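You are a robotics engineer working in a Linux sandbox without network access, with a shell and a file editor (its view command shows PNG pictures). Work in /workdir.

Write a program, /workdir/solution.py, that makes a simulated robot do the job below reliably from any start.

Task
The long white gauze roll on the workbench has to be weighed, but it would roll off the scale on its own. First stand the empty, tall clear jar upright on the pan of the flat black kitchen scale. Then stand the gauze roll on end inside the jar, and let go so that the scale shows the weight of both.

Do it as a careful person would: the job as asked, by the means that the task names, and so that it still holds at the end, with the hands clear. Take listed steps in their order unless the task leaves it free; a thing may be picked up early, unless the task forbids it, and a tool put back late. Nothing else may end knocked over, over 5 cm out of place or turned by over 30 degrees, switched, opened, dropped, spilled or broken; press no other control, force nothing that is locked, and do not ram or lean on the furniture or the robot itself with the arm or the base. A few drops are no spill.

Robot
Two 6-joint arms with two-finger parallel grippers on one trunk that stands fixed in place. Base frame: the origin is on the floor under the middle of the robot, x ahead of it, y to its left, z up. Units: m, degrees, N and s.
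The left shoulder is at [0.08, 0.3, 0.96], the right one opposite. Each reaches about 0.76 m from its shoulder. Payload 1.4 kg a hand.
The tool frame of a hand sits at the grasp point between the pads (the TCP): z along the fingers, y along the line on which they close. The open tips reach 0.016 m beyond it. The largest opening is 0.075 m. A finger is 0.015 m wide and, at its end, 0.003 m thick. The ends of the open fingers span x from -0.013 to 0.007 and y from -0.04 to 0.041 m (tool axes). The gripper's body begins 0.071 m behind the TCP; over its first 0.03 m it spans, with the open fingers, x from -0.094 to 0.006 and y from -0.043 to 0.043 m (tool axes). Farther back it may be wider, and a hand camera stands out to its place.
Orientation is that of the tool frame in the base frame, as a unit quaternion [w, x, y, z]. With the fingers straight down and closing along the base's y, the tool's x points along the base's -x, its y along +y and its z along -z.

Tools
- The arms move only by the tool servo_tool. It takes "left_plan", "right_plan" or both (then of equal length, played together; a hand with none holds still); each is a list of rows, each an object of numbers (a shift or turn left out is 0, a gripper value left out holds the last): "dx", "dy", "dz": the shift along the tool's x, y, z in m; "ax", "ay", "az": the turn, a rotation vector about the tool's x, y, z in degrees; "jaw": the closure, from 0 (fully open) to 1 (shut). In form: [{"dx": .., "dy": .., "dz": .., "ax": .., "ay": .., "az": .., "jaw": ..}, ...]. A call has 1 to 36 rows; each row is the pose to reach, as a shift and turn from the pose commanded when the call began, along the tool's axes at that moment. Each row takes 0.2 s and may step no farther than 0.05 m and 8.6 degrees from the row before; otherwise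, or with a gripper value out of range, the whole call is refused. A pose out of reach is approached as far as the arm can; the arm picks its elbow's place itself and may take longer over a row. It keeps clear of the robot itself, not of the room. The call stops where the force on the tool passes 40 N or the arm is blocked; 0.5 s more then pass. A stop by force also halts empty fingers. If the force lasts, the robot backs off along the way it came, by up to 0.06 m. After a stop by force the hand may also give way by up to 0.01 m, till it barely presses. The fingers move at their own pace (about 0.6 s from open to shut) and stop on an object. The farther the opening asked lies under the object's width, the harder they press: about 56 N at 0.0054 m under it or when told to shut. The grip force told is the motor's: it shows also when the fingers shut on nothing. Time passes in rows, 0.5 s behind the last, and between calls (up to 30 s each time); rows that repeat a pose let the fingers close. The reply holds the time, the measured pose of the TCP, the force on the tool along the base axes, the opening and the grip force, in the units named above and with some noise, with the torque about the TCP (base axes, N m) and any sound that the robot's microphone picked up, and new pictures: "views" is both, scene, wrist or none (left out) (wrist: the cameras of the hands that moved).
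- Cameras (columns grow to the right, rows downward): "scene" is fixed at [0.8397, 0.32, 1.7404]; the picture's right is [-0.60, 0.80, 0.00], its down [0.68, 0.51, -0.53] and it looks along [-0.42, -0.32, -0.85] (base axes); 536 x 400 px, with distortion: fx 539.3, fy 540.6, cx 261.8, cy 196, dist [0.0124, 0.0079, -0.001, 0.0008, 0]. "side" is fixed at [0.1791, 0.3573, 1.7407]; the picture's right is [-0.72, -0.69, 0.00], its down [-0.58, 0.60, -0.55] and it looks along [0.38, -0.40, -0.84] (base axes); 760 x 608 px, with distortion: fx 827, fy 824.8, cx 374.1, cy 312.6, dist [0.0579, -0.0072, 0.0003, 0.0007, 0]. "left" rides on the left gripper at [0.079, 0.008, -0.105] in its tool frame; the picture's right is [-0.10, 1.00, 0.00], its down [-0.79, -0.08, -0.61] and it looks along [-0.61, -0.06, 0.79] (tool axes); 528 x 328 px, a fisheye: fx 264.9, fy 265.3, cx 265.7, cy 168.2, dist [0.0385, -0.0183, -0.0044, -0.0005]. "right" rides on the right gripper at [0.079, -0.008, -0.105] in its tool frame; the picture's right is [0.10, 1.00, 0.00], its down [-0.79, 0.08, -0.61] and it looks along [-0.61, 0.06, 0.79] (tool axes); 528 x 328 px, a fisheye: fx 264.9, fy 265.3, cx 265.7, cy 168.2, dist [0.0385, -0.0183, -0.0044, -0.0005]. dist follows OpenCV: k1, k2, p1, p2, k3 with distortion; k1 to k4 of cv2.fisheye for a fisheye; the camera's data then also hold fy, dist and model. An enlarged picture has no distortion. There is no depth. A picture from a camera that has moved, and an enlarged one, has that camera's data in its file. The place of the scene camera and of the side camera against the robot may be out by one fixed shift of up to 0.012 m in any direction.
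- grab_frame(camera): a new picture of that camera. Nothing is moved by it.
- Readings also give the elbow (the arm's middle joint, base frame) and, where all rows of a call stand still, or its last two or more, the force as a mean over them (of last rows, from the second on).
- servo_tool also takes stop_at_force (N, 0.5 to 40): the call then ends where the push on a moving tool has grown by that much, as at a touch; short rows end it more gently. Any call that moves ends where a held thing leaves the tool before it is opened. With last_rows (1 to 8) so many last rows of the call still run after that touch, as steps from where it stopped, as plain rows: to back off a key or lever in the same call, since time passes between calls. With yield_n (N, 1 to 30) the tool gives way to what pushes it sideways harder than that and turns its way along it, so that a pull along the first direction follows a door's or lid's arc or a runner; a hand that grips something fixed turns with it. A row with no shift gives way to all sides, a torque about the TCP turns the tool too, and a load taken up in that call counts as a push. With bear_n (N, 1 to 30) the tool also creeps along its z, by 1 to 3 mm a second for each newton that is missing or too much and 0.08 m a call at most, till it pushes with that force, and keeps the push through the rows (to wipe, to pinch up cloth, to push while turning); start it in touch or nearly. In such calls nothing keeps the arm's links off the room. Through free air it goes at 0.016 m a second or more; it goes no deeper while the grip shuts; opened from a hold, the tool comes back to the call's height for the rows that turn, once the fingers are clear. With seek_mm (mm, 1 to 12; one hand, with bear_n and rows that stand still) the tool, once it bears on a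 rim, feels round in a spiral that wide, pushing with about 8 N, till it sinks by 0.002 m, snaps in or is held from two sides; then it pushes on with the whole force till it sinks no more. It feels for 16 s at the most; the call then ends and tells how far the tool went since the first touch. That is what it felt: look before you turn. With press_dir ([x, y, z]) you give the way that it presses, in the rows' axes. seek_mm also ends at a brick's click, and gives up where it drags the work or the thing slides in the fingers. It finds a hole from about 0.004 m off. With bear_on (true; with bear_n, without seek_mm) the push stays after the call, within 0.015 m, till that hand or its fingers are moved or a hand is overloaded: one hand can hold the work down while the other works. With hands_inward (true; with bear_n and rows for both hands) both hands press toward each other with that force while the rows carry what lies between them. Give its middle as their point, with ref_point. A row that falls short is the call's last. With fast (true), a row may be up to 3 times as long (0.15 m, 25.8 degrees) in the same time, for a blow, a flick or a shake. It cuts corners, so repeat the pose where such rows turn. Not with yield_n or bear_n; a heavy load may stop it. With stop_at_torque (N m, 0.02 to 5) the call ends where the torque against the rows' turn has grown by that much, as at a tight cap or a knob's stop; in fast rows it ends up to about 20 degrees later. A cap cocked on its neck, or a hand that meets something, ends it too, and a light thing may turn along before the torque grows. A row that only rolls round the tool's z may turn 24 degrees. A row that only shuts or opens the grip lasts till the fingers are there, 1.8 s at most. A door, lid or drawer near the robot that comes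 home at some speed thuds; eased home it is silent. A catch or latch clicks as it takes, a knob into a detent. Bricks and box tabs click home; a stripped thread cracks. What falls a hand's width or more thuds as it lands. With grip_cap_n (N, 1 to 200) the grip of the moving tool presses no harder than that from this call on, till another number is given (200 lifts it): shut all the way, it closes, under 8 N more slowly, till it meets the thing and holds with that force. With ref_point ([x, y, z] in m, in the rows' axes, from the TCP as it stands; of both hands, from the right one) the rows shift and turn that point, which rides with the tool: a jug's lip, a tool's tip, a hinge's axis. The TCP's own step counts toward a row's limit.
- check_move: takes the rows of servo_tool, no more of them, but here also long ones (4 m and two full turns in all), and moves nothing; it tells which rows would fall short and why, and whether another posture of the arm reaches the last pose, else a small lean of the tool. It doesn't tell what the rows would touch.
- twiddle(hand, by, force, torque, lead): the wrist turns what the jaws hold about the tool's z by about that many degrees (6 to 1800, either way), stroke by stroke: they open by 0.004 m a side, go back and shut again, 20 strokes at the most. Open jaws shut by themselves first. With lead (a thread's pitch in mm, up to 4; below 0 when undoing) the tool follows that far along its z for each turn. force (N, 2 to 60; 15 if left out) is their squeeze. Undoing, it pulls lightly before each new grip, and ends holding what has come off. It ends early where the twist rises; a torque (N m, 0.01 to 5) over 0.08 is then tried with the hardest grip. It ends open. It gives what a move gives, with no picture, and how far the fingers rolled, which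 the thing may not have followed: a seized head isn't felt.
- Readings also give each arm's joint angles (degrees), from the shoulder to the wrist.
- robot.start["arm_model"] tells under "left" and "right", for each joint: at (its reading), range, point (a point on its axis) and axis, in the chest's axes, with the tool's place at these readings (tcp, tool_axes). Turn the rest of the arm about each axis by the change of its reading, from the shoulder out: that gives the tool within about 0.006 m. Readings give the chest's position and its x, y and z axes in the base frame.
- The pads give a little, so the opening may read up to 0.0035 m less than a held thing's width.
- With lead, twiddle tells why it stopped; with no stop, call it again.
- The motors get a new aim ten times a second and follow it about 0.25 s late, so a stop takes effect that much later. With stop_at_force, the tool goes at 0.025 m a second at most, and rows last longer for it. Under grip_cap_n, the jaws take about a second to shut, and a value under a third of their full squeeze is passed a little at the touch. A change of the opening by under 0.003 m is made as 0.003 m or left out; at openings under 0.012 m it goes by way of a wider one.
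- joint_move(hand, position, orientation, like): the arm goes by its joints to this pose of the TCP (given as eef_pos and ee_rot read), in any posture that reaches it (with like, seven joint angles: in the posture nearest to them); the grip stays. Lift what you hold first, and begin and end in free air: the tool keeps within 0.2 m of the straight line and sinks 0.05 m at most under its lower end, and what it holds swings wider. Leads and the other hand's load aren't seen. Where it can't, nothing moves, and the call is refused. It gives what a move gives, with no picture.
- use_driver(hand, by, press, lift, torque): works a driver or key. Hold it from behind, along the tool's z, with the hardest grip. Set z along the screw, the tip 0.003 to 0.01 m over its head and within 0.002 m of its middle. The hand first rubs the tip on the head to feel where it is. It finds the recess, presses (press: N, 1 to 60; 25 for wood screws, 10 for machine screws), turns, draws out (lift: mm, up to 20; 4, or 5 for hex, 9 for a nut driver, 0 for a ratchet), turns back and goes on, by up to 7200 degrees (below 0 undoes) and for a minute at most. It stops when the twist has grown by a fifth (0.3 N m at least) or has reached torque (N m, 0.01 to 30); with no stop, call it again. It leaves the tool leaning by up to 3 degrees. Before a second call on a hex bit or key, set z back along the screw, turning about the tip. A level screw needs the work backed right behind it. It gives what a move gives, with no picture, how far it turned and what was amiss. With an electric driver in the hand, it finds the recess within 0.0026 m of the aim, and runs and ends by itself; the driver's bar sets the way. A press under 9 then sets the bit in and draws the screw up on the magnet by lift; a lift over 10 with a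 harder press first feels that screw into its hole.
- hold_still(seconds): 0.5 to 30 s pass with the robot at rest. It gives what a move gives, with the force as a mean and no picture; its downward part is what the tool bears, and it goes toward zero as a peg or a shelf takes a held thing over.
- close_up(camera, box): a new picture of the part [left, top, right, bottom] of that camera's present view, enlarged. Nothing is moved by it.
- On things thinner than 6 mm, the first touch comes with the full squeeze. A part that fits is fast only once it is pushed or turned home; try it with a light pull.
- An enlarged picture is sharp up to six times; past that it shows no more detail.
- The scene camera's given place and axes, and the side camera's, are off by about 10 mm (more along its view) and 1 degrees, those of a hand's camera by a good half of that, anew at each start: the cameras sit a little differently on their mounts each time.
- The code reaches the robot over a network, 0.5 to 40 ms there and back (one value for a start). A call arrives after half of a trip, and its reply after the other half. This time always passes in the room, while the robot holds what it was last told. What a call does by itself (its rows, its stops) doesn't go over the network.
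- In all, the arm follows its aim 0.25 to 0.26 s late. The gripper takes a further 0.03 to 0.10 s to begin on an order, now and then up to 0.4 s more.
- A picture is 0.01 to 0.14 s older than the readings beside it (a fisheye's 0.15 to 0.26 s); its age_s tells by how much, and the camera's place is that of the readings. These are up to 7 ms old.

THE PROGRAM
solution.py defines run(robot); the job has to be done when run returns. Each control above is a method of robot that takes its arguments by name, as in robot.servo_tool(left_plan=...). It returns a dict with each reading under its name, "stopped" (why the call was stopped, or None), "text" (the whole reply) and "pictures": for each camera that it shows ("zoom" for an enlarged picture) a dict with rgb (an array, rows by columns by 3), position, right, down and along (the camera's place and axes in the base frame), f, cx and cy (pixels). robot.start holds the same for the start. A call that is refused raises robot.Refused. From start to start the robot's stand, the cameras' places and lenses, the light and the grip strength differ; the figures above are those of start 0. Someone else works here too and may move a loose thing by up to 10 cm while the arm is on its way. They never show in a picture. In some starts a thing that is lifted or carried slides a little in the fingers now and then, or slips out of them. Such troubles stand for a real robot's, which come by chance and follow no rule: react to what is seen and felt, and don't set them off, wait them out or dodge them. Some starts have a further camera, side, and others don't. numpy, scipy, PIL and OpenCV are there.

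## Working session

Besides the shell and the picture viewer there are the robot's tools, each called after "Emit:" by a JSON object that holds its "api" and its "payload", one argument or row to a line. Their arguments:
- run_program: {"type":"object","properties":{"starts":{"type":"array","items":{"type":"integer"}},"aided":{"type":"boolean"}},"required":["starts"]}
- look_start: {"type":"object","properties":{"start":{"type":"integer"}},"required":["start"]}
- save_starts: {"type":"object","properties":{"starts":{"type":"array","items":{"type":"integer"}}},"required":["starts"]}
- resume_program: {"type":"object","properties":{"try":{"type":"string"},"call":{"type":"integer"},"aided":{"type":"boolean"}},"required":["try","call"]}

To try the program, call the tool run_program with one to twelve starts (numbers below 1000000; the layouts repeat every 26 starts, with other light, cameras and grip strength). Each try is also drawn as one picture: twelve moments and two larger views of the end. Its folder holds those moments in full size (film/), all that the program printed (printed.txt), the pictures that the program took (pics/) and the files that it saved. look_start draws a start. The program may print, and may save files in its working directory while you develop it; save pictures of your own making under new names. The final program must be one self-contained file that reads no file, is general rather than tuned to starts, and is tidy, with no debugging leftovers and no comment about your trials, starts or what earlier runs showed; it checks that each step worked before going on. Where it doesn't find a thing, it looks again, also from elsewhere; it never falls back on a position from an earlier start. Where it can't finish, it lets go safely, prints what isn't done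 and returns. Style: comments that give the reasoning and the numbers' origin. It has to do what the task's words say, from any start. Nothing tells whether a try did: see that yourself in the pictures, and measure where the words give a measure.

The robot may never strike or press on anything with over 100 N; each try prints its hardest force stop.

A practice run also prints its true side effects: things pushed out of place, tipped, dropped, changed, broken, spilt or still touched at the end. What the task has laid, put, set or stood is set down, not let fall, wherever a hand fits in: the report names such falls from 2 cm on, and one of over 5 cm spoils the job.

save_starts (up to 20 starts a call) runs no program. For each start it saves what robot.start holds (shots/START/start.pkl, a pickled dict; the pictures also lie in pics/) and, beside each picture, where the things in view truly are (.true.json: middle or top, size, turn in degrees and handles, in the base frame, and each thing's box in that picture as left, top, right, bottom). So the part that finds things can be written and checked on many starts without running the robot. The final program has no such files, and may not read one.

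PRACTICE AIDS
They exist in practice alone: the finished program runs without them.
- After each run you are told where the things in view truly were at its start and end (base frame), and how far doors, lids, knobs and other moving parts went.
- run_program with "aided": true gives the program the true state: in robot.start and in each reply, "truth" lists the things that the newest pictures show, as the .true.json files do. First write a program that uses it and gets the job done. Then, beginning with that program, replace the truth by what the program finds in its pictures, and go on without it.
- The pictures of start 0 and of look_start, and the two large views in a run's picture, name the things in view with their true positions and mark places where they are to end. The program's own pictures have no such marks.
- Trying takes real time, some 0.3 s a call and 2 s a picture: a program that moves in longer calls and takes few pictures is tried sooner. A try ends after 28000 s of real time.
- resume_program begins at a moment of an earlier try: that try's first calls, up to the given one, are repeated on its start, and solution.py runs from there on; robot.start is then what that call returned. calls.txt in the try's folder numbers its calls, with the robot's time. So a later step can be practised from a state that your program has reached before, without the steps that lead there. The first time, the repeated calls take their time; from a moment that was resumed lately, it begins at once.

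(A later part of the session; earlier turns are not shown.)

```bash
cd /workdir && cat src/p3_job.py && cat src/dev.py && cat mod.py fits.py common.py show.py
```

```text
WORK_MIDDLE, WORK_REACH = np.array([0.58, 0.0, BENCH]), 0.3
SURE = {"scale": 0.2, "pink tub": 0.12, "magenta tub": 0.08, "landmarks": 0.13, "fingers": 0.18, "jar": 0.07,
        "roll": 0.18, "roll near": 0.1, "roll upright": 0.1}
CARRY_HEIGHT = SCALE_TOP + 0.017
PINCH_DEPTH = 0.017
ROLL_GRIP = 0.085
ROLL_BELOW = ROLL_GRIP + ROLL_LENGTH / 2


def route(start, goal, tubs):
    path = np.linspace(start, goal, 13)
    for _ in range(200):
        pull = (path[:-2] + path[2:]) / 2 - path[1:-1]
        for name, place in tubs.items():
            away = (path[1:-1] - place) * [1, 1, 0]
            gap = np.linalg.norm(away, axis=1, keepdims=True) - TUBS[name].radius - JAR_RADIUS
            pull += 0.6 * np.maximum(0.02 - gap, 0) * unit(away)
        path[1:-1] += 0.5 * pull
    touched = [TUBS[name].top for name, place in tubs.items()
               if apart(path[2:-2], place).min() < TUBS[name].radius + JAR_RADIUS - 0.006]
    if touched:
        return np.linspace(start, goal, 13) + (max(touched) + 0.02 - CARRY_HEIGHT) * UP
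    return path


def pinch_pose(rim, axis, bearing, tilt, depth):
    axes = hand_axes(bearing, tilt)
    sin, cos = np.sin(np.radians(tilt)), np.cos(np.radians(tilt))
    height = 0.015 * cos + 0.006 * sin - depth
    front = 0.015 * sin + 0.0075 * cos
    back = 0.015 * sin - 0.006 * cos - depth * sin / cos
    place = (JAR_NECK - 0.002) * axes[:, 1] + height * UP - (front + back) / 2 * heading(bearing)
    lean = turn_between(UP, axis)
    return rim + lean @ place, lean @ axes


class Job:
    def __init__(self, robot):
        self.robot = robot
        self.left, self.right = Arm(robot, "left"), Arm(robot, "right")
        self.fixed = [Camera(robot, name) for name in ("scene", "side") if name in robot.start["pictures"]]
        self.scale, self.tubs, self.jar, self.jar_expected = None, {}, None, None
        self.depth = PINCH_DEPTH
        self.jar_placed = self.roll_lifted = False
        self.way_back = []

    def landmarks(self):
        frame = scale_frame(self.scale.axis)
        rims = [place + TUBS[name].radius * RING for name, place in self.tubs.items()]
        return (np.vstack([self.scale.place + SCALE_EDGES @ frame] + rims),
                np.vstack([SCALE_TANGENTS @ frame] + [np.cross(UP, RING)] * len(rims)))

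    def pan(self):
        return self.scale.place + PAN_SHIFT * self.scale.axis

    def note_landmarks(self, view):
        scale = find_scale(view, WORK_MIDDLE, WORK_REACH)
        note("scale", scale.score, scale.place * 1000, scale.axis)
        if self.scale:
            before = scale_score(view, self.scale.place[None], self.scale.axis[None], view.blur_for(0.0015, WORK_MIDDLE))
            scale = self.scale._replace(score=scale.score) if before > 0.7 * scale.score else scale
        if scale.score > SURE["scale"]:
            self.scale = scale
        for name, tub in TUBS.items():
            seen = find_tub(view, WORK_MIDDLE + [0.05, 0.1, 0], WORK_REACH, tub)
            note(name, seen.score, seen.place * 1000)
            if seen.score > SURE[name] and (name not in self.tubs or apart(seen.place, self.tubs[name]) > 0.005):
                self.tubs[name] = seen.place
        return scale.score > SURE["scale"]

    def survey(self):
        found = False
        for camera in self.fixed:
            first = camera.latest is None
            camera.look()
            if first and self.scale:
                camera.register(*self.landmarks())
            found = found or self.note_landmarks(camera.latest)

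    def left_look(self):
        self.left.look()
        if not self.scale:
            self.note_landmarks(self.left.latest)
        if self.scale:
            self.left.register(*self.landmarks())

    def sight_jar(self, cameras, reach):
        around = at_height(self.jar_expected, BENCH + JAR_HEIGHT)
        rough = find_jar([camera.latest for camera in cameras], around, reach, self.tubs, favour=0.2)
        views = [camera.close_up(rough.place - 0.06 * UP, 0.12) for camera in cameras]
        jar = find_jar(views, rough.place, 0.02, self.tubs, lean=0.24)
        note("jar", rough.score, rough.place * 1000, "|", jar.score, jar.place * 1000, np.degrees(jar.axis[:2]))
        for view in views: show(view, jar)
        if jar.score > SURE["jar"]:
            self.jar, self.jar_expected = jar, jar.place
        return jar.score > SURE["jar"]

    def watch_jar(self):
        self.survey()
        self.left_look()
        return self.sight_jar([self.left] + self.fixed, 0.22)

    def look_for_jar(self):
        arm = self.left
        if self.jar_expected is None:
            self.jar_expected = find_jar([camera.latest for camera in self.fixed], WORK_MIDDLE + [0, 0.1, 0.17], 0.25, self.tubs).place
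        rim = at_height(self.jar_expected, BENCH + JAR_HEIGHT)
        near = [arm.vantage(rim, 0.15, 1.13, 25, aside) for aside in (-0.3, 0.0, -0.6)]
        near.sort(key=lambda pose: arm.in_the_way(pose, self.fixed[0].latest.eye, rim))
        note("in the way", [arm.in_the_way(pose, self.fixed[0].latest.eye, rim) for pose in near])
        middle = self.scale.place if self.scale else WORK_MIDDLE
        for pose in near[:2] + [arm.vantage(middle, 0.3, 1.1, 25, aside) for aside in (0.0, -0.4)]:
            arm.swing(pose, jaw=0.0)
            if self.watch_jar() and self.scale:
                return
            self.jar_expected = rim if pose is near[0] else middle
        raise Setback("the jar is not to be seen" if self.scale else "the scale is not to be seen")

    def jar_on_pan(self):
        off = scale_frame(self.scale.axis) @ (self.jar.place - JAR_HEIGHT * self.jar.axis - self.pan())
        note("jar off pan", off * 1000, degrees_between(self.jar.axis, UP))
        allowed = PAN_HALF - JAR_FOOT + (0.008 if self.jar_placed else 0.0)
        self.jar_placed = np.abs(off).max() < allowed and degrees_between(self.jar.axis, UP) < 7
        return self.jar_placed

    def plan_pinch(self):
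        arm, rim = self.left, self.jar.place
        axis = self.jar.axis if degrees_between(self.jar.axis, UP) > 4 else UP
        carried = CARRY_HEIGHT + JAR_HEIGHT
        path = route(at_height(rim, carried), at_height(self.pan(), carried), self.tubs)
        best = None
        for tilt in range(48, 76, 3):
            for aside in np.radians([8, 0, 16]):
                pick = pinch_pose(rim, axis, arm.bearing(rim) + aside, tilt, self.depth)
                carry = [pinch_pose(place, UP, arm.bearing(place) + aside, tilt, self.depth) for place in path]
                slack = arm.slack(carry[-1], pick, carry[0], carry[6])
                if best is None or slack > best[0]:
                    best = slack, pick, carry, tilt
            if best[0] > 15:
                break
        note("plan", best[0], best[3])
        if best[0] < 0:
            raise Setback("the jar or the pan is out of reach")
        return best[1:3]

    def pick_jar(self):
        arm = self.left
        for _ in range(3):
            expected = self.jar.place
            arm.swing(arm.vantage(expected, 0.05, expected[2] + 0.06, 40), jaw=0.0)
            self.survey()
            self.left_look()
            if not self.sight_jar([arm], 0.12):
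                raise Setback("the jar is no longer where it was")
            if apart(self.jar.place, expected) < 0.025:
                break
        (place, axes), carry = self.plan_pinch()
        over = place + 0.03 * UP - 0.015 * axes[:, 2], axes
        arm.swing(over, jaw=0.4)
        arm.settle(over, within=0.005)
        arm.follow([(place, axes)], step=0.012)
        arm.settle((place, axes))
        opening = arm.grip(1.0)
        note("pinch", opening * 1000)
        peek("pinched")
        if not 0.0025 < opening < 0.009:
            self.depth += 0.004 if opening < 0.009 else -0.005
            raise Setback("the pinch on the jar's rim is not sound")
        arm.held, arm.least_opening = "jar", 0.001
        return carry

    def carry_jar(self, carry):
        arm = self.left
        arm.follow(carry[:1], step=0.012)
        arm.settle(carry[0], within=0.004)
        peek("lifted")
        for pose in carry[1:]:
            self.jar_expected = pose[0] - JAR_NECK * pose[1][:, 1]
            arm.follow([pose], step=0.012)
            trace("leg", (arm.pose()[0] - pose[0])[2] * 1000)
        arm.settle(carry[-1], within=0.003)
        peek("carried")

    def lower_jar(self):
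        arm = self.left
        rest = SCALE_TOP + JAR_HEIGHT
        for _ in range(8):
            before = arm.pose()[0][2]
            stopped = arm.shift(-(max(before - rest, 0) + 0.015) * UP, step=0.004, stop_at_force=6)
            after = arm.pose()[0][2]
            note("lower", (before - rest) * 1000, (after - rest) * 1000, bool(stopped))
            if stopped and before - after < 0.003 and after < rest + 0.01:
                return

    def move_jar(self):
        arm = self.left
        try:
            self.carry_jar(self.pick_jar())
        finally:
            if arm.held:
                self.lower_jar()
                peek("lowered")
            arm.grip(min(0.5, 1 - arm.opening() / 0.075))
            arm.shift(0.04 * UP - 0.04 * arm.pose()[1][:, 2], step=0.015)

    def look_for_roll(self):
        for camera in self.fixed:
            roll = find_lying_roll(camera.latest, WORK_MIDDLE + [0, -0.15, 0], WORK_REACH, loose=False)
            note("roll", camera.name, roll.score, roll.place * 1000, roll.axis)
            if roll.score > SURE["roll"]:
                return roll
        for aside in (-0.15, -0.35, 0.0):
            around = WORK_MIDDLE + [0, aside, 0]
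            self.right.swing(self.right.vantage(around, 0.18, 1.08, 20), jaw=0.0)
            roll = find_lying_roll(self.right.look(), around, 0.25, loose=True)
            note("roll", "right", roll.score, roll.place * 1000, roll.axis)
            if roll.score > SURE["roll"]:
                return roll
        raise Setback("the roll is not to be seen")

    def across_roll(self, place, axis, lean):
        down = unit(axis[2] * axis - UP)
        out = np.cross(axis, down)
        along = np.cos(lean) * down + np.sin(lean) * out * np.sign(out @ heading(self.right.bearing(place)))
        return np.column_stack([axis, np.cross(along, axis), along])

    def roll_grip(self, roll, toward):
        axis = roll.axis * np.sign(roll.axis @ toward)
        place = roll.place - ROLL_GRIP * axis
        for lean in np.radians(range(0, 41, 3)):
            axes = self.across_roll(place, axis, lean)
            grip = place - (0.004 + 0.02 * np.sin(lean)) * axes[:, 2], axes
            if self.right.slack(grip, (grip[0] + 0.02 * UP, axes)) > 12:
                return grip
        return None

    def stand_up_path(self, grip):
        place, axis = grip[0] + 0.04 * UP, grip[1][:, 0]
        axes = self.across_roll(place, axis, np.radians(30))
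        tip = place + ROLL_BELOW * axis
        end = at_height(tip - 0.08 * axis, tip[2])
        turn = Rotation.from_matrix(hand_axes(self.right.bearing(end), 90) @ axes.T).as_rotvec()
        steps = [(t, turn_by(t * turn) @ axes) for t in np.linspace(0, 1, 11)]
        return [(tip + t * (end - tip) - ROLL_BELOW * turned[:, 0], turned) for t, turned in steps]

    def choose_grip(self, roll):
        options = []
        for toward in (roll.axis, -roll.axis):
            grip = self.roll_grip(roll, toward)
            slack = self.right.slack(*self.stand_up_path(grip)[::2]) if grip else -np.inf
            note("grip", slack)
            if slack > 0:
                options.append((min(slack, 5) + 50 * min(apart(grip[0], self.jar.place), 0.3), grip))
        if not options:
            raise Setback("the roll is out of reach")
        return max(options, key=lambda option: option[0])[1]

    def over_roll(self, grip, height):
        place, axes = grip
        inward = -heading(self.right.bearing(place))
        for pull in (0.0, 0.02, 0.04, 0.06, 0.09):
            pose = place + height * UP + pull * inward, axes
            if self.right.slack(pose) > 5:
                break
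        return pose

    def pick_roll(self):
        arm = self.right
        roll = self.look_for_roll()
        grip, height = self.choose_grip(roll), 0.09
        for _ in range(5):
            arm.swing(self.over_roll(grip, height), jaw=0.3)
            view = arm.look()
            seen = find_lying_roll(view, roll.place, 0.12, loose=True)
            note("roll near", height, seen.score, seen.place * 1000, seen.axis)
            show(view, seen)
            if seen.score < SURE["roll near"]:
                raise Setback("the roll is no longer where it was")
            moved = apart(seen.place, roll.place) > 0.04 or abs(seen.axis @ roll.axis) < 0.97
            roll = seen
            grip = self.choose_grip(roll) if moved else self.roll_grip(roll, grip[1][:, 0])
            if not grip:
                raise Setback("the roll is out of reach")
            if not moved and height < 0.09:
                break
            height = 0.09 if moved else 0.045
        place, axes = grip
        arm.follow([(place - 0.025 * axes[:, 2], axes), (place - 0.008 * axes[:, 2], axes)], step=0.01)
        arm.follow([grip], step=0.004, stop_at_force=8)
        note("at roll", (arm.pose()[0] - place) * 1000)
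        opening = arm.grip(1.0)
        note("roll grip", opening * 1000)
        peek("gripped")
        if not 0.02 < opening < 0.03:
            raise Setback("the fingers missed the roll")
        arm.held, arm.least_opening = "roll", 0.012
        return grip

    def raise_roll(self, grip):
        arm = self.right
        self.roll_lifted, self.way_back = True, [grip]
        path = self.stand_up_path(grip)
        lift = [(grip[0] + 0.02 * UP, grip[1]), path[0]]
        arm.follow(lift, step=0.012)
        arm.settle(path[0], within=0.006)
        peek("rlift")
        place, axes = path[-1]
        for poses in (path, [(at_height(place, self.jar.place[2] + 0.04 + ROLL_BELOW), axes)]):
            arm.follow(poses, step=0.025)
            self.way_back += poses
        peek("rup")

    def sight_upright_roll(self, foot, axis, widths):
        views = [camera.close_up(foot + 0.09 * axis, 0.15) for camera in [self.left] + self.fixed]
        roll = find_upright_roll(views, foot, axis, widths)
        note("upright roll", roll.score, roll.place * 1000, np.degrees(roll.axis[:2]), (roll.place - foot) * 1000)
        for view in views: show(view, roll, True)
        return roll if roll.score > SURE["roll upright"] else None

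    def insert_roll(self):
        arm = self.right
        foot, axis = np.array([ROLL_BELOW, 0, 0.005]), np.array([-1.0, 0, 0])

        def holding_at(place):
            upright = hand_axes(arm.bearing(place), 90)
            upright = turn_between(upright @ axis, UP) @ upright
            for slant in np.radians(range(0, 25, 2)):
                axes = turn_by(-slant * upright[:, 1]) @ upright
                if arm.slack((place - axes @ foot, axes)) > 15:
                    break
            return place - axes @ foot, axes

        if not (self.watch_jar() and self.jar_on_pan()):
            raise Setback("the jar is no longer on the pan")
        mouth = self.jar.place + 0.025 * UP
        target = mouth + 0.015 * UP + 0.08 * unit((arm.pose()[0] - mouth) * [1, 1, 0])
        for look in range(5):
            pose = holding_at(target)
            arm.follow([pose], step=0.025)
            arm.settle(pose, within=0.004)
            place, axes = arm.pose()
            roll = self.sight_upright_roll(place + axes @ foot, axes @ axis, [0.015, 0.015, 0.012, 0.06, 0.06])
            peek("hover")
            if not roll:
                raise Setback("the roll is not to be seen over the jar")
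            foot, axis = (roll.place - place) @ axes, roll.axis @ axes
            if look and apart(roll.place, mouth) < 0.012:
                break
            target = mouth
        floor = at_height(self.jar.place, SCALE_TOP + JAR_FLOOR)
        descent = [holding_at(place) for place in np.linspace(mouth, floor + 0.02 * UP, 8)]
        self.way_back += descent[:1]
        arm.follow(descent, step=0.02)
        arm.settle(descent[-1], within=0.004)
        peek("rdown0")
        arm.follow([holding_at(floor - 0.003 * UP)], step=0.005)
        peek("rdown")

    def move_roll(self):
        arm = self.right
        arm.offset = self.left.offset * [1, 1, 0]
        try:
            self.raise_roll(self.pick_roll())
            self.insert_roll()
        except Setback:
            if arm.held:
                arm.follow(self.way_back[::-1], step=0.02)
                arm.settle(self.way_back[0], within=0.004)
            raise
        finally:
            arm.grip(0.2)
            arm.shift(-0.05 * arm.pose()[1][:, 2], step=0.015)
            if arm.pose()[0][2] > BENCH + 0.15:
                arm.shift(0.03 * UP - 0.07 * arm.pose()[1][:, 2])
            arm.swing(self.right_rest)

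    def roll_in_jar(self):
        floor = at_height(self.jar.place, SCALE_TOP + JAR_FLOOR)
        roll = self.sight_upright_roll(floor, UP, [0.015, 0.015, 0.004, 0.15, 0.15])
        return roll and apart(roll.place + JAR_HEIGHT * roll.axis / roll.axis[2], self.jar.place) < JAR_NECK

    def work(self):
        self.survey()
        for arm in (self.left, self.right):
            arm.follow([(at_height(arm.pose()[0] - [0.03, 0, 0], 1.02), hand_axes(0.0, 20))])
            arm.find_mount(self.robot.grab_frame(camera=arm.name)["pictures"][arm.name])
        self.right_rest = self.right.pose()
        for _ in range(10):
            try:
                self.look_for_jar()
                if not self.jar_on_pan():
                    self.move_jar()
                elif self.roll_lifted and self.roll_in_jar():
                    print("done")
                    return
                else:
                    self.move_roll()
            except Setback as setback:
                print("Setback:", setback)


def run(robot):
    Job(robot).work()


# ---------------- development wrapper ----------------
import builtins, pickle, time, traceback
_out = open('out.txt', 'w')
_D = {'log': [], 'truth': {}, 'robot': None, 'n': 0, 'clock': 0, 'tag': ''}
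def _fmt(a):
    if isinstance(a, (np.ndarray, list, tuple)): return '[' + ' '.join(_fmt(x) for x in a) + ']'
    if isinstance(a, (float, np.floating)): return '%.0f' % a if abs(a) >= 20 else '%.1f' % a if abs(a) >= 1 else '%.2f' % a
    return str(a)
def note(*a): builtins.print('%3d %5.1f' % (len(_D['log']), _D['clock']), *map(_fmt, a), file=_out, flush=True)
def print(*a): note('>>', *a); builtins.print(*a)
def peek(tag):
    if not _D['truth'] or not PEEK: return
    _D['robot'].close_up(camera='scene', box=[0, 0, 536, 400]) if False else _D['robot'].grab_frame(camera='scene')
    T = _D['truth']; o = []
    for k in ('clear jar', 'gauze roll'):
        if k in T: o += [k[-4:], np.array(T[k]['centre']) * 1000, 'tilt', T[k]['tilt'], 'foot', T[k]['foot_top_z'][0] * 1000]
    note('  ##', tag, *o, _D.pop('tr', ''))
def trace(tag, v): _D.setdefault('tr', []).append(v)
def show(view, s, upright=False):
    im = view.lens['rgb'][:, :, ::-1].copy()
    if upright: P = s.place + np.linspace(0, ROLL_LENGTH, 20)[:, None] * s.axis
    elif abs(s.axis[2]) < 0.5: P = s.place + np.linspace(-.5, .5, 20)[:, None] * ROLL_LENGTH * s.axis
    else: P = jar_outline(s.place[None], s.axis[None], view.eye)[0][0]
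    if len(P) == 20:
        a = unit(np.cross(s.axis, view.eye - s.place)) * ROLL_RADIUS; P = np.vstack([P + a, P - a])
    for u, v in zip(*view.pixel(P)):
        if abs(u) < 3000 and abs(v) < 3000: cv2.circle(im, (int(u * 16), int(v * 16)), 20, (0, 255, 0), -1, cv2.LINE_AA, 4)
    cv2.putText(im, '%d %.2f' % (len(_D['log']), s.score), (5, 22), 0, 0.7, (0, 255, 0), 2)
    _D['n'] += 1; cv2.imwrite('fit%02d.jpg' % _D['n'], im)
    _D.setdefault('fits', []).append((len(_D['log']), view.lens, view.eye, view.axes, tuple(s), upright))
class _Proxy:
    def __init__(s, robot):
        s._r = robot; s.Refused = robot.Refused; s.start = dict(robot.start)
        if NO_SIDE: s.start['pictures'] = {k: v for k, v in s.start['pictures'].items() if k != 'side'}
        s._keep('start', {}, robot.start)
    def _keep(s, name, kw, r):
        for t in r.get('truth') or []: _D['truth'][t['name']] = t
        _D['clock'] = r.get('clock', _D['clock']); _D['log'].append((name, kw, dict(r)))
        extra = [l for l in r.get('text', '').split('\n') if 'reach' in l or 'sound' in l or 'heard' in l]
        if (r.get('stopped') and 'stop_at_force' not in kw) or extra: note('  !', name, r.get('stopped'), extra)
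    def __getattr__(s, name):
        def call(**kw):
            r = getattr(s._r, name)(**kw); s._keep(name, kw, r); return r
        return call
_run = run
def run(robot):
    _D['robot'] = _Proxy(robot); t0 = time.process_time()
    T = _D['truth']
    for k in ('clear jar', 'gauze roll', 'kitchen scale pan', 'pink tub', 'magenta tub'):
        if k in T: note('  ##', k, np.array(T[k].get('centre') or T[k]['top']) * 1000, T[k]['yaw'])
    try: _run(_D['robot'])
    except Exception: note(traceback.format_exc()); raise
    finally:
        peek('end'); note('cpu', time.process_time() - t0)
        pickle.dump((_D['log'], _D.get('fits')), open('log.pkl', 'wb'))
"""import the current source parts without the robot"""
import numpy as np,pickle,cv2,glob,sys
exec(''.join(open(f'/workdir/src/{n}.py').read() for n in('p1_see','p2_arm','p3_job')))
NOTES=[]
def note(*a): NOTES.append(a)
def show(*a): pass
def peek(*a): pass
def trace(*a): pass
class Fake:
    def __init__(s,d): s.start=d
def logged(run):
    L,F=pickle.load(open(run+'/log.pkl','rb'));out=[]
    for n,lens,eye,axes,s,up in F or []:
        v=View(lens);v.eye,v.axes=eye,axes;out.append((n,v,Sighting(*s),up))
    return L,out
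import sys,glob,cv2
from show import sheet
fs=sorted(glob.glob(sys.argv[1]+'/fit*.jpg'))
if len(sys.argv)>4: fs=[fs[int(i)-1] for i in sys.argv[4].split(',')]
sheet([cv2.imread(f) for f in fs],'/workdir/v/a.jpg',int(sys.argv[2]),int(sys.argv[3]))
import pickle, json, numpy as np, cv2, glob, os
def load(s):
    d=pickle.load(open(f'/workdir/shots/{s}/start.pkl','rb'))
    t={}
    for f in sorted(glob.glob(f'/workdir/shots/{s}/pics/*.true.json')):
        for x in json.load(open(f))['things']:
            t.setdefault(x['name'],x)
    return d,t
_ref=None
def full(t):
    """fill in things that the truth leaves out, through the rigid shift of the layout"""
    global _ref
    if _ref is None:_ref=load(0)[1]
    n=[k for k in t if k in _ref and 'centre' in t[k] and 'flex' not in k]
    A=np.array([_ref[k]['centre'][:2] for k in n])@[1,1j];B=np.array([t[k]['centre'][:2] for k in n])@[1,1j]
    r=((B-B.mean())*np.conj(A-A.mean())).sum();r/=abs(r);t=dict(t)
    for k,x in _ref.items():
        if k not in t:
            key='centre' if 'centre' in x else 'top';z=(x[key][0]+1j*x[key][1]-A.mean())*r+B.mean()
            t[k]=dict(x,**{key:[z.real,z.imag,x[key][2]]},yaw=x.get('yaw',0)+np.degrees(np.angle(r)))
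    return t
import sys,pickle,cv2,numpy as np
def sheet(ims,out,cols=3,H=400):
    ims=[cv2.resize(i,(int(i.shape[1]*H/i.shape[0]),H),interpolation=cv2.INTER_AREA if i.shape[0]>H else cv2.INTER_CUBIC) for i in ims]
    rows=[np.hstack(ims[i:i+cols]) for i in range(0,len(ims),cols)];w=max(r.shape[1] for r in rows)
    cv2.imwrite(out,np.vstack([np.pad(x,((0,0),(0,w-x.shape[1]),(0,0))) for x in rows]),[1,90])
if __name__=='__main__':
    L=pickle.load(open(sys.argv[1]+'/log.pkl','rb'));cams=sys.argv[2].split(',');ims=[]
    tags=sys.argv[5].split(',') if len(sys.argv)>5 else None
    for i,(t,r) in enumerate(L):
        if t=='start' or (tags and t not in tags):continue
        for c,p in (r.get('pictures') or {}).items():
            if c in cams:
                im=p['rgb'][:,:,::-1].copy();cv2.putText(im,f'{i} {t}',(5,22),0,0.7,(0,255,0),2);ims.append(im)
    sheet(ims,'/workdir/v/a.jpg',int(sys.argv[3]) if len(sys.argv)>3 else 3,int(sys.argv[4]) if len(sys.argv)>4 else 400)
```

```bash
cd /workdir && for s in 13 4 34; do echo "=== $s"; cut -c1-170 runs/009_start$s/out.txt | grep -v "register\|tub\|settle" | head -110; done
```

```text
=== 13
  1   0.0   ## clear jar [537 262 906] -139
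  1   0.0   ## gauze roll [522 -132 833] -71
  1   0.0   ## kitchen scale pan [570 86 838] 141
  1   0.0 mount left 0.38 [0.39 -0.20 4.4 1.9]
  1   0.0 mount right 0.37 [-9.4 -1.5 0.84 6.3]
  2   0.0 scale 0.40 [564 88 838] [-0.62 -0.78 0.00]
  4   3.2 mount left 0.37 [0.61 -0.15 4.2 0.63]
  6   5.0 mount right 0.32 [-9.5 -1.2 0.93 5.5]
  6   5.0    jar views [0.16]
  6   5.0 in the way [0.00 0.00 0.12]
  8   7.5 scale 0.41 [564 88 838] [-0.62 -0.78 0.00]
  9   7.5    jar views [0.10 0.15]
 11   7.5    jar views [0.07 0.18]
 11   7.5 jar 0.15 [519 250 992] | 0.18 [520 249 989] [1.1 -1.3]
 11   7.5 jar off pan [140 -119] 1.7
 13  12.4 scale 0.38 [564 89 838] [-0.63 -0.78 0.00]
 14  12.4    jar views [0.10]
 15  12.4    jar views [0.15]
 15  12.4 jar 0.10 [519 252 996] | 0.15 [515 253 1000] [0.97 0.08]
 15  12.4 plan 57 48
 20  21.0 pinch 3.4
 21  21.0   ## pinched  jar [537 263 907] tilt 1 foot 820 roll [522 -132 833] tilt 9 foot 818 
 25  23.7   ## lifted  jar [537 262 932] tilt 0 foot 846 roll [522 -132 833] tilt 9 foot 818 
 38  35.0   ## carried  jar [575 90 932] tilt 1 foot 844 roll [522 -132 833] tilt 9 foot 818 [10.5 0.99 0.89 -0.31 -1.0 -0.61 1.3 -1.6 -1.0 -1.3 -0.51 -0.01]
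 39  36.3 lower 14.5 9.0 True
 40  37.2 lower 9.0 8.1 True
 41  37.2   ## lowered  jar [572 91 926] tilt 2 foot 837 roll [522 -132 833] tilt 9 foot 818 
 43  40.5 in the way [0.00 0.02 0.52]
 45  42.4 scale 0.35 [565 87 838] [-0.61 -0.79 0.00]
 46  42.4    jar views [0.11 0.20]
 48  42.4    jar views [0.08 0.19]
 48  42.4 jar 0.20 [556 79 1013] | 0.19 [556 81 1014] [0.50 0.28]
 48  42.4 jar off pan [2.7 -6.1] 0.57
 48  42.4 roll scene 0.36 [505 -153 833] [-0.33 0.95 0.00]
 48  42.4 grip 44
 48  42.4 grip 42
 50  50.8 roll near 0.09 0.14 [509 -152 827] [-0.33 0.94 0.03]
 52  52.5 roll near 0.04 0.12 [505 -147 834] [-0.30 0.95 -0.02]
 54  55.7 at roll [-0.05 0.51 6.6]
 55  57.4 roll grip 25
 56  57.4   ## gripped  jar [570 93 924] tilt 0 foot 838 roll [526 -131 834] tilt 8 foot 818 
 59  59.7   ## rlift  jar [570 93 924] tilt 0 foot 838 roll [532 -127 859] tilt 34 foot 839 
 60  61.5   ! servo_tool stopped in row 5 (right hand): the held thing left the tool; the commanded pose is now the measured one []
 64  68.3 >> Setback: the roll slipped out of the fingers
 64  68.3 in the way [0.00 0.00 0.50]
 66  69.1 scale 0.36 [565 88 838] [-0.61 -0.79 0.00]
 67  69.1    jar views [0.08 0.19]
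 69  69.1    jar views [0.07 0.20]
 69  69.1 jar 0.19 [555 79 1011] | 0.20 [556 79 1011] [0.41 -1.5]
 69  69.1 jar off pan [4.9 -9.1] 1.5
 71  69.1    roll views [0.10 0.01]
 71  69.1 upright roll 0.10 [527 52 845] [-1.6 2.3] [-29 -27 3.1]
 71  69.1 roll scene 0.39 [418 -202 833] [-0.22 0.98 -0.00]
 71  69.1 grip 31
 71  69.1 grip 30
 73  78.8 roll near 0.09 0.21 [419 -194 814] [-0.25 0.97 0.03]
 75  80.5 roll near 0.04 0.17 [429 -284 844] [-0.10 0.99 0.04]
 75  80.5 grip 33
 75  80.5 grip 32
 77  82.4 roll near 0.09 0.12 [573 -392 827] [-0.78 0.62 0.02]
 77  82.4 grip -inf
 77  82.4 grip -inf
 79  86.8   ! servo_tool None [right hand out of reach, approached as far as the arm can: row 4 (row 4: joint 4 at its end (1 is at the shoulder); short by 0.006 m and 0.
 80  87.5   ! servo_tool None [right hand out of reach, approached as far as the arm can: row 1 (row 1: joint 4 at its end (1 is at the shoulder); short by 0.033 m and 0.
 81  90.6 >> Setback: the roll is out of reach
 81  90.6 in the way [0.00 0.00 0.50]
 83  91.4 scale 0.35 [565 88 838] [-0.62 -0.79 0.00]
 84  91.4    jar views [0.07 0.19]
 86  91.4    jar views [0.08 0.20]
 86  91.4 jar 0.19 [555 79 1011] | 0.20 [556 80 1013] [0.60 -1.3]
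 86  91.4 jar off pan [5.2 -9.4] 1.4
 88  91.4    roll views [0.08 0.07]
 88  91.4 upright roll 0.08 [568 110 853] [14.0 -7.3] [11.5 30 11.3]
 88  91.4 roll scene 0.40 [417 -202 833] [-0.23 0.97 -0.00]
 88  91.4 grip 30
 88  91.4 grip 30
 90 101.4 roll near 0.09 0.21 [419 -191 824] [-0.25 0.97 0.03]
 92 103.2 roll near 0.04 0.17 [432 -305 835] [-0.11 0.99 -0.01]
 92 103.2 grip 30
 92 103.2 grip 31
 94 105.2 roll near 0.09 0.12 [422 -440 839] [-0.01 1.00 0.03]
 94 105.2 grip 32
 94 105.2 grip 27
 96 107.4 roll near 0.09 0.13 [381 -567 842] [0.08 1.00 0.00]
 96 107.4 grip 34
 96 107.4 grip 11.1
 98 109.6 roll near 0.09 0.12 [273 -681 842] [0.75 0.67 0.04]
 98 109.6 grip 39
 98 109.6 grip 36
100 116.5 at roll [-1.5 1.0 -1.9]
101 118.5 roll grip 0.00
102 118.5   ## gripped  jar [570 93 924] tilt 0 foot 838 roll [435 -171 838] tilt 151 foot 819 
105 126.5 >> Setback: the fingers missed the roll
105 126.5 in the way [0.00 0.00 0.50]
107 127.3 scale 0.36 [565 88 838] [-0.62 -0.78 0.00]
108 127.3    jar views [0.09 0.19]
110 127.3    jar views [0.08 0.19]
110 127.3 jar 0.19 [555 80 1012] | 0.19 [556 80 1013] [0.04 -0.74]
110 127.3 jar off pan [3.4 -9.1] 0.74
112 127.3    roll views [0.09 0.07]
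112 127.3 upright roll 0.09 [568 110 853] [13.9 -7.5] [12.4 30 10.9]
112 127.3 roll scene 0.40 [417 -202 833] [-0.23 0.97 -0.00]
112 127.3 grip 30
112 127.3 grip 30
114 137.5 roll near 0.09 0.20 [424 -193 816] [-0.23 0.97 0.05]
116 139.2 roll near 0.04 0.15 [414 -184 838] [-0.23 0.97 0.03]
118 141.8 at roll [0.33 0.89 1.6]
119 143.6 roll grip 25
120 143.6   ## gripped  jar [570 93 924] tilt 0 foot 838 roll [436 -171 839] tilt 153 foot 819 
122 145.5   ## rlift  jar [570 93 924] tilt 0 foot 838 roll [436 -167 868] tilt 125 foot 848 
=== 4
  1   0.0   ## clear jar [596 112 906] -149
  1   0.0   ## gauze roll [512 -273 833] -81
  1   0.0   ## kitchen scale pan [598 -67 838] 131
  1   0.0 mount left 0.39 [5.2 2.0 -3.2 -0.10]
  1   0.0 mount right 0.37 [7.0 -3.1 3.1 8.7]
  2   0.0 scale 0.37 [630 -83 838] [-0.74 -0.68 0.00]
  4   3.2 mount left 0.37 [5.2 2.2 -3.4 -2.8]
  6   4.8 mount right 0.32 [7.3 -3.2 2.0 9.6]
  6   4.8    jar views [0.19]
  6   4.8 in the way [0.00 0.00 0.00]
  8   7.5 scale 0.37 [630 -83 838] [-0.74 -0.68 0.00]
  9   7.5    jar views [0.13 0.17]
 11   7.5    jar views [0.08 0.14]
 11   7.5 jar 0.17 [610 87 993] | 0.14 [612 87 991] [-1.1 -0.37]
 11   7.5 jar off pan [136 -123] 1.1
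 13  12.1 scale 0.37 [630 -83 838] [-0.74 -0.68 0.00]
 14  12.1    jar views [0.11]
 15  12.1    jar views [0.16]
 15  12.1 jar 0.11 [609 86 993] | 0.16 [605 87 995] [-0.10 0.21]
 15  12.1 plan 19.4 57
 20  20.6 pinch 4.6
 21  20.6   ## pinched  jar [598 111 906] tilt 0 foot 820 roll [512 -273 833] tilt 9 foot 818 
 26  23.9   ## lifted  jar [601 116 939] tilt 1 foot 852 roll [512 -273 833] tilt 9 foot 818 
 41  36.9   ## carried  jar [614 -67 937] tilt 1 foot 849 roll [512 -273 833] tilt 9 foot 818 [15.0 0.66 0.26 -0.04 3.6 0.26 0.46 0.16 1.9 -2.3 2.9 3.9]
 42  38.1 lower 14.9 3.4 True
 43  38.9 lower 3.4 2.4 True
 44  38.9   ## lowered  jar [614 -69 925] tilt 1 foot 838 roll [512 -273 833] tilt 9 foot 818 
 46  42.2 in the way [0.00 0.00 0.00]
 48  44.4 scale 0.27 [629 -83 838] [-0.75 -0.66 0.00]
 49  44.4    jar views [0.08 0.24]
 51  44.4    jar views [0.07 0.18]
 51  44.4 jar 0.24 [632 -93 1015] | 0.18 [633 -93 1015] [-0.98 0.73]
 51  44.4 jar off pan [-12.8 -15.2] 1.2
 51  44.4 roll scene 0.35 [531 -308 833] [-0.15 0.99 -0.00]
 51  44.4 grip 40
 51  44.4 grip 38
 53  52.6 roll near 0.09 0.20 [643 -195 841] [0.09 1.00 0.02]
 53  52.6 grip 22
 53  52.6 grip -inf
 55  54.7 roll near 0.09 0.31 [531 -283 820] [-0.04 1.00 0.08]
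 55  54.7 grip 41
 55  54.7 grip 38
 57  56.5 roll near 0.09 0.24 [530 -311 829] [-0.07 1.00 0.05]
 59  58.1 roll near 0.04 0.16 [643 -192 831] [0.07 1.00 0.04]
 59  58.1 grip 23
 59  58.1 grip -inf
 61  60.4 roll near 0.09 0.30 [526 -263 825] [-0.08 1.00 0.00]
 61  60.4 grip 40
 61  60.4 grip 39
 63  65.7 at roll [-0.34 -0.16 7.7]
 64  67.4 roll grip 25
 65  67.4   ## gripped  jar [614 -68 924] tilt 0 foot 838 roll [512 -273 833] tilt 9 foot 818 
 68  70.2   ## rlift  jar [614 -68 924] tilt 0 foot 838 roll [511 -272 858] tilt 38 foot 835 
 71  76.0   ## rup  jar [614 -68 924] tilt 0 foot 838 roll [509 -204 1213] tilt 89 foot 1094 
 72  76.0 scale 0.27 [630 -83 838] [-0.75 -0.66 0.00]
 73  76.0    jar views [0.08 0.23]
 75  76.0    jar views [0.05 0.19]
 75  76.0 jar 0.23 [631 -93 1014] | 0.19 [632 -94 1012] [-1.2 -0.05]
 75  76.0 jar off pan [-11.6 -15.7] 1.2
 78  80.5    roll views [0.12 0.26]
 78  80.5 upright roll 0.26 [567 -185 1059] [-3.2 4.0] [-11.2 -28 6.2]
 79  80.5   ## hover  jar [614 -68 924] tilt 0 foot 838 roll [567 -136 1204] tilt 88 foot 1085 
 82  82.8    roll views [0.15 0.30]
 82  82.8 upright roll 0.30 [652 -84 1063] [1.6 1.6] [17.0 12.4 25]
 83  82.8   ## hover  jar [614 -68 924] tilt 0 foot 838 roll [641 -56 1183] tilt 87 foot 1064 
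 87  85.2    roll views [0.19 0.30]
 87  85.2 upright roll 0.30 [633 -88 1041] [0.93 0.47] [0.98 4.2 5.7]
 88  85.2   ## hover  jar [614 -68 924] tilt 0 foot 838 roll [617 -65 1154] tilt 89 foot 1036 
 91  89.2   ## rdown0  jar [614 -68 924] tilt 0 foot 838 roll [615 -73 979] tilt 90 foot 861 
 93  90.9   ## rdown  jar [616 -67 924] tilt 0 foot 838 roll [619 -71 972] tilt 93 foot 854 
 97  97.5 in the way [0.00 0.00 0.00]
 99  98.5 scale 0.20 [629 -83 838] [-0.75 -0.66 0.00]
100  98.5    jar views [0.08 0.17]
102  98.5    jar views [0.05 0.15]
102  98.5 jar 0.17 [645 -115 1018] | 0.15 [643 -116 1013] [-1.6 1.1]
102  98.5 jar off pan [-39 -7.8] 2.0
104 103.0 scale 0.20 [630 -83 838] [-0.76 -0.65 0.00]
105 103.0    jar views [0.09]
106 103.0    jar views [0.11]
106 103.0 jar 0.09 [652 -125 1010] | 0.11 [648 -122 1013] [0.08 -0.30]
106 103.0 plan 20.0 66
114 114.0 pinch 10.5
115 114.0   ## pinched  jar [632 -93 925] tilt 1 foot 838 roll [616 -94 960] tilt 103 foot 842 
117 117.2 >> Setback: the pinch on the jar's rim is not sound
117 117.2 in the way [0.00 0.00 0.00]
119 119.4 scale 0.22 [631 -83 838] [-0.75 -0.66 0.00]
120 119.4    jar views [0.06 0.15]
122 119.4    jar views [0.05 0.14]
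122 119.4 jar 0.15 [650 -119 1013] | 0.14 [652 -117 1015] [-1.8 0.54]
122 119.4 jar off pan [-45 -14.2] 1.9
124 124.0 scale 0.22 [631 -83 838] [-0.75 -0.66 0.00]
125 124.0    jar views [0.11]
126 124.0    jar views [0.12]
126 124.0 jar 0.11 [765 -174 1006] | 0.12 [785 -190 1008] [9.5 -8.2]
128 128.1 scale 0.15 [630 -86 838] [-0.72 -0.70 0.00]
129 128.1    jar views [0.10]
130 128.1    jar views [0.07]
130 128.1 jar 0.10 [916 -241 986] | 0.07 [920 -247 1004] [-12.9 11.7]
132 133.7 >> Setback: the jar is no longer where it was
132 133.7 >> Setback: the left hand cannot get a view
132 133.7 >> Setback: the left hand cannot get a view
132 133.7 >> Setback: the left hand cannot get a view
132 133.7 >> Setback: the left hand cannot get a view
132 133.7 >> Setback: the left hand cannot get a view
132 133.7 >> Setback: the left hand cannot get a view
133 133.7   ## end  jar [633 -93 924] tilt 0 foot 838 roll [642 -76 960] tilt 90 foot 842 
133 133.7 cpu 41
=== 34
  1   0.0   ## clear jar [597 148 906] -144
  1   0.0   ## gauze roll [543 -241 833] -77
  1   0.0   ## kitchen scale pan [613 -30 838] 136
  1   0.0 mount left 0.39 [-6.1 1.7 7.0 2.1]
  1   0.0 mount right 0.37 [-7.3 -0.02 2.1 11.8]
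  2   0.0 scale 0.17 [292 10.2 838] [-0.88 0.47 0.00]
  4   3.4 mount left 0.36 [-6.2 1.7 7.5 3.2]
  6   5.0 mount right 0.34 [-7.5 0.14 3.5 8.7]
  6   5.0    jar views [0.09]
  6   5.0 in the way [0.52 1.0 1.0]
  8   7.9 scale 0.15 [706 -202 838] [0.88 -0.48 0.00]
  9   7.9 scale 0.20 [712 -55 838] [-0.75 -0.66 0.00]
  9   7.9    jar views [0.01 0.18]
 11   7.9    jar views [0.01 0.10]
 11   7.9 jar 0.18 [504 84 1001] | 0.10 [503 93 1004] [3.2 15.5]
 13  13.2 scale 0.17 [744 -98 838] [0.60 0.80 0.00]
 14  13.2 scale 0.15 [690 -310 838] [0.98 0.21 0.00]
 14  13.2    jar views [0.03 0.11]
 16  13.2    jar views [0.00 0.11]
 16  13.2 jar 0.11 [570 154 1018] | 0.11 [588 147 989] [-8.9 12.3]
 18  19.1 scale 0.18 [423 -129 838] [0.84 -0.54 0.00]
 19  19.1 scale 0.15 [608 -180 838] [0.76 -0.65 0.00]
 19  19.1    jar views [0.02 0.19]
 21  19.1    jar views [0.02 0.10]
 21  19.1 jar 0.19 [510 78 996] | 0.10 [513 68 978] [-6.9 3.2]
 23  24.4 scale 0.20 [613 -237 838] [-1.00 0.08 0.00]
 24  24.4    jar views [0.04 0.10]
 26  24.4    jar views [0.02 0.07]
 26  24.4 jar 0.10 [699 23 978] | 0.07 [676 43 1007] [-13.9 7.9]
 26  24.4 >> Setback: the jar is not to be seen
 26  24.4 in the way [0.64 1.0 1.0]
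 28  29.0 scale 0.19 [589 -318 838] [-0.74 -0.68 0.00]
 29  29.0    jar views [0.10 0.09]
 31  29.0    jar views [0.14 0.09]
 31  29.0 jar 0.10 [612 117 1000] | 0.14 [611 115 1001] [0.46 -0.35]
 31  29.0 jar off pan [352 11.2] 0.58
 33  33.5 scale 0.22 [824 -196 838] [-0.99 0.12 0.00]
 34  33.5    jar views [0.11]
 35  33.5    jar views [0.16]
 35  33.5 jar 0.11 [612 112 1003] | 0.16 [612 112 1002] [0.24 -1.2]
 35  33.5 plan -inf 48
 37  39.2 >> Setback: the jar or the pan is out of reach
 37  39.2 in the way [0.65 1.0 1.0]
 39  40.6 scale 0.17 [751 -283 838] [-0.82 -0.57 0.00]
 40  40.6    jar views [0.17 0.06]
 42  40.6    jar views [0.13 0.09]
 42  40.6 jar 0.17 [617 115 998] | 0.13 [616 115 998] [0.64 0.64]
 42  40.6 jar off pan [282 226] 0.90
 44  44.8 scale 0.19 [819 -176 838] [-0.99 0.13 0.00]
 45  44.8    jar views [0.12]
 46  44.8    jar views [0.17]
 46  44.8 jar 0.12 [611 118 1003] | 0.17 [612 118 1002] [1.7 0.66]
 46  44.8 plan -inf 48
 48  50.7 >> Setback: the jar or the pan is out of reach
 48  50.7 in the way [0.67 1.0 1.0]
 50  52.1 scale 0.16 [716 -216 838] [-0.90 -0.43 0.00]
 51  52.1    jar views [0.18 0.04]
 53  52.1    jar views [0.15 0.06]
 53  52.1 jar 0.18 [609 112 996] | 0.15 [620 108 987] [1.1 1.00]
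 53  52.1 jar off pan [274 223] 1.5
 55  56.3 scale 0.22 [822 -194 838] [-0.98 0.18 0.00]
 56  56.3    jar views [0.11]
 57  56.3    jar views [0.15]
 57  56.3 jar 0.11 [612 119 1000] | 0.15 [613 119 999] [-0.52 2.3]
 57  56.3 plan -inf 48
 59  61.8 >> Setback: the jar or the pan is out of reach
 59  61.8 in the way [0.48 1.0 1.0]
 61  63.4 scale 0.17 [578 -274 838] [0.94 -0.35 0.00]
 62  63.4    jar views [0.18 0.07]
 64  63.4    jar views [0.12 0.10]
 64  63.4 jar 0.18 [608 124 1004] | 0.12 [608 122 1004] [-0.81 1.9]
 64  63.4 jar off pan [284 230] 2.0
 66  67.7 scale 0.18 [820 -202 838] [-1.00 0.07 0.00]
 67  67.7    jar views [0.11]
 68  67.7    jar views [0.15]
 68  67.7 jar 0.11 [612 119 1001] | 0.15 [611 118 1001] [0.63 1.5]
 68  67.7 plan -inf 48
 70  73.8 >> Setback: the jar or the pan is out of reach
 70  73.8 in the way [0.47 1.0 1.0]
 72  75.4 scale 0.17 [485 -82 838] [0.70 -0.71 0.00]
 73  75.4    jar views [0.17 0.05]
 75  75.4    jar views [0.17 0.01]
 75  75.4 jar 0.17 [614 126 999] | 0.17 [619 123 996] [-1.2 0.93]
 75  75.4 jar off pan [290 219] 1.5
 77  80.1 scale 0.21 [820 -182 838] [-0.36 -0.93 0.00]
 78  80.1    jar views [0.11]
 79  80.1    jar views [0.16]
 79  80.1 jar 0.11 [611 118 1001] | 0.16 [612 118 1000] [-0.06 1.8]
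 79  80.1 plan -inf 48
 81  86.3 >> Setback: the jar or the pan is out of reach
 81  86.3 in the way [0.47 1.0 1.0]
 83  87.9 scale 0.18 [598 -93 838] [-0.93 0.36 0.00]
 84  87.9    jar views [0.18 0.05]
 86  87.9    jar views [0.16 0.02]
 86  87.9 jar 0.18 [615 124 997] | 0.16 [618 123 996] [0.11 0.15]
 86  87.9 jar off pan [291 224] 0.19
 88  92.5 scale 0.20 [823 -196 838] [-0.99 0.12 0.00]
 89  92.5    jar views [0.10]
 90  92.5    jar views [0.16]
 90  92.5 jar 0.10 [613 119 1002] | 0.16 [613 119 1001] [0.40 1.7]
 90  92.5 plan -inf 48
 92  98.6 >> Setback: the jar or the pan is out of reach
 92  98.6 in the way [0.68 1.0 1.0]
 94 100.0 scale 0.19 [612 -99 838] [0.93 -0.37 0.00]
 95 100.0    jar views [0.19 0.06]
 97 100.0    jar views [0.17 0.01]
 97 100.0 jar 0.19 [614 127 1001] | 0.17 [623 124 995] [-0.21 0.86]
 97 100.0 jar off pan [291 218] 0.88
 99 104.5 scale 0.22 [822 -195 838] [-0.99 0.13 0.00]
100 104.5    jar views [0.11]
```

```bash
cd /workdir && ls runs/009_start4 runs/009_start4/film | head -80; python3 fits.py runs/009_start13 4 300 && cp v/a.jpg v/b.jpg; ls runs/009_start13/*.png runs/009_start13/*.jpg | wc -l
```

```text
runs/009_start4:
calls.txt
film
film.png
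fit01.jpg
fit02.jpg
fit03.jpg
fit04.jpg
fit05.jpg
fit06.jpg
fit07.jpg
fit08.jpg
fit09.jpg
fit10.jpg
fit11.jpg
fit12.jpg
fit13.jpg
fit14.jpg
fit15.jpg
fit16.jpg
fit17.jpg
fit18.jpg
fit19.jpg
fit20.jpg
fit21.jpg
fit22.jpg
fit23.jpg
fit24.jpg
fit25.jpg
log.pkl
out.txt
pics
printed.txt
solution.py

runs/009_start4/film:
00_0s.png
01_8s.png
02_24s.png
03_37s.png
04_44s.png
05_65s.png
06_76s.png
07_84s.png
08_91s.png
09_103s.png
10_124s.png
11_135s.png
63
```

View /workdir/start0/pics/000_scene.png

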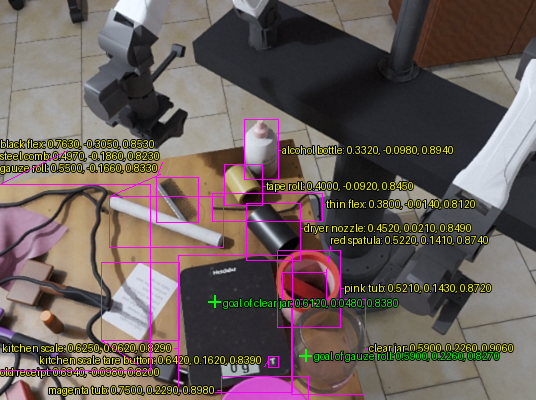

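```bash
cd /workdir && python3 fits.py runs/009_start13 4 260 6,7,12,13,14,19,20,21,22,23,28,29
```

```text
(no output)
```

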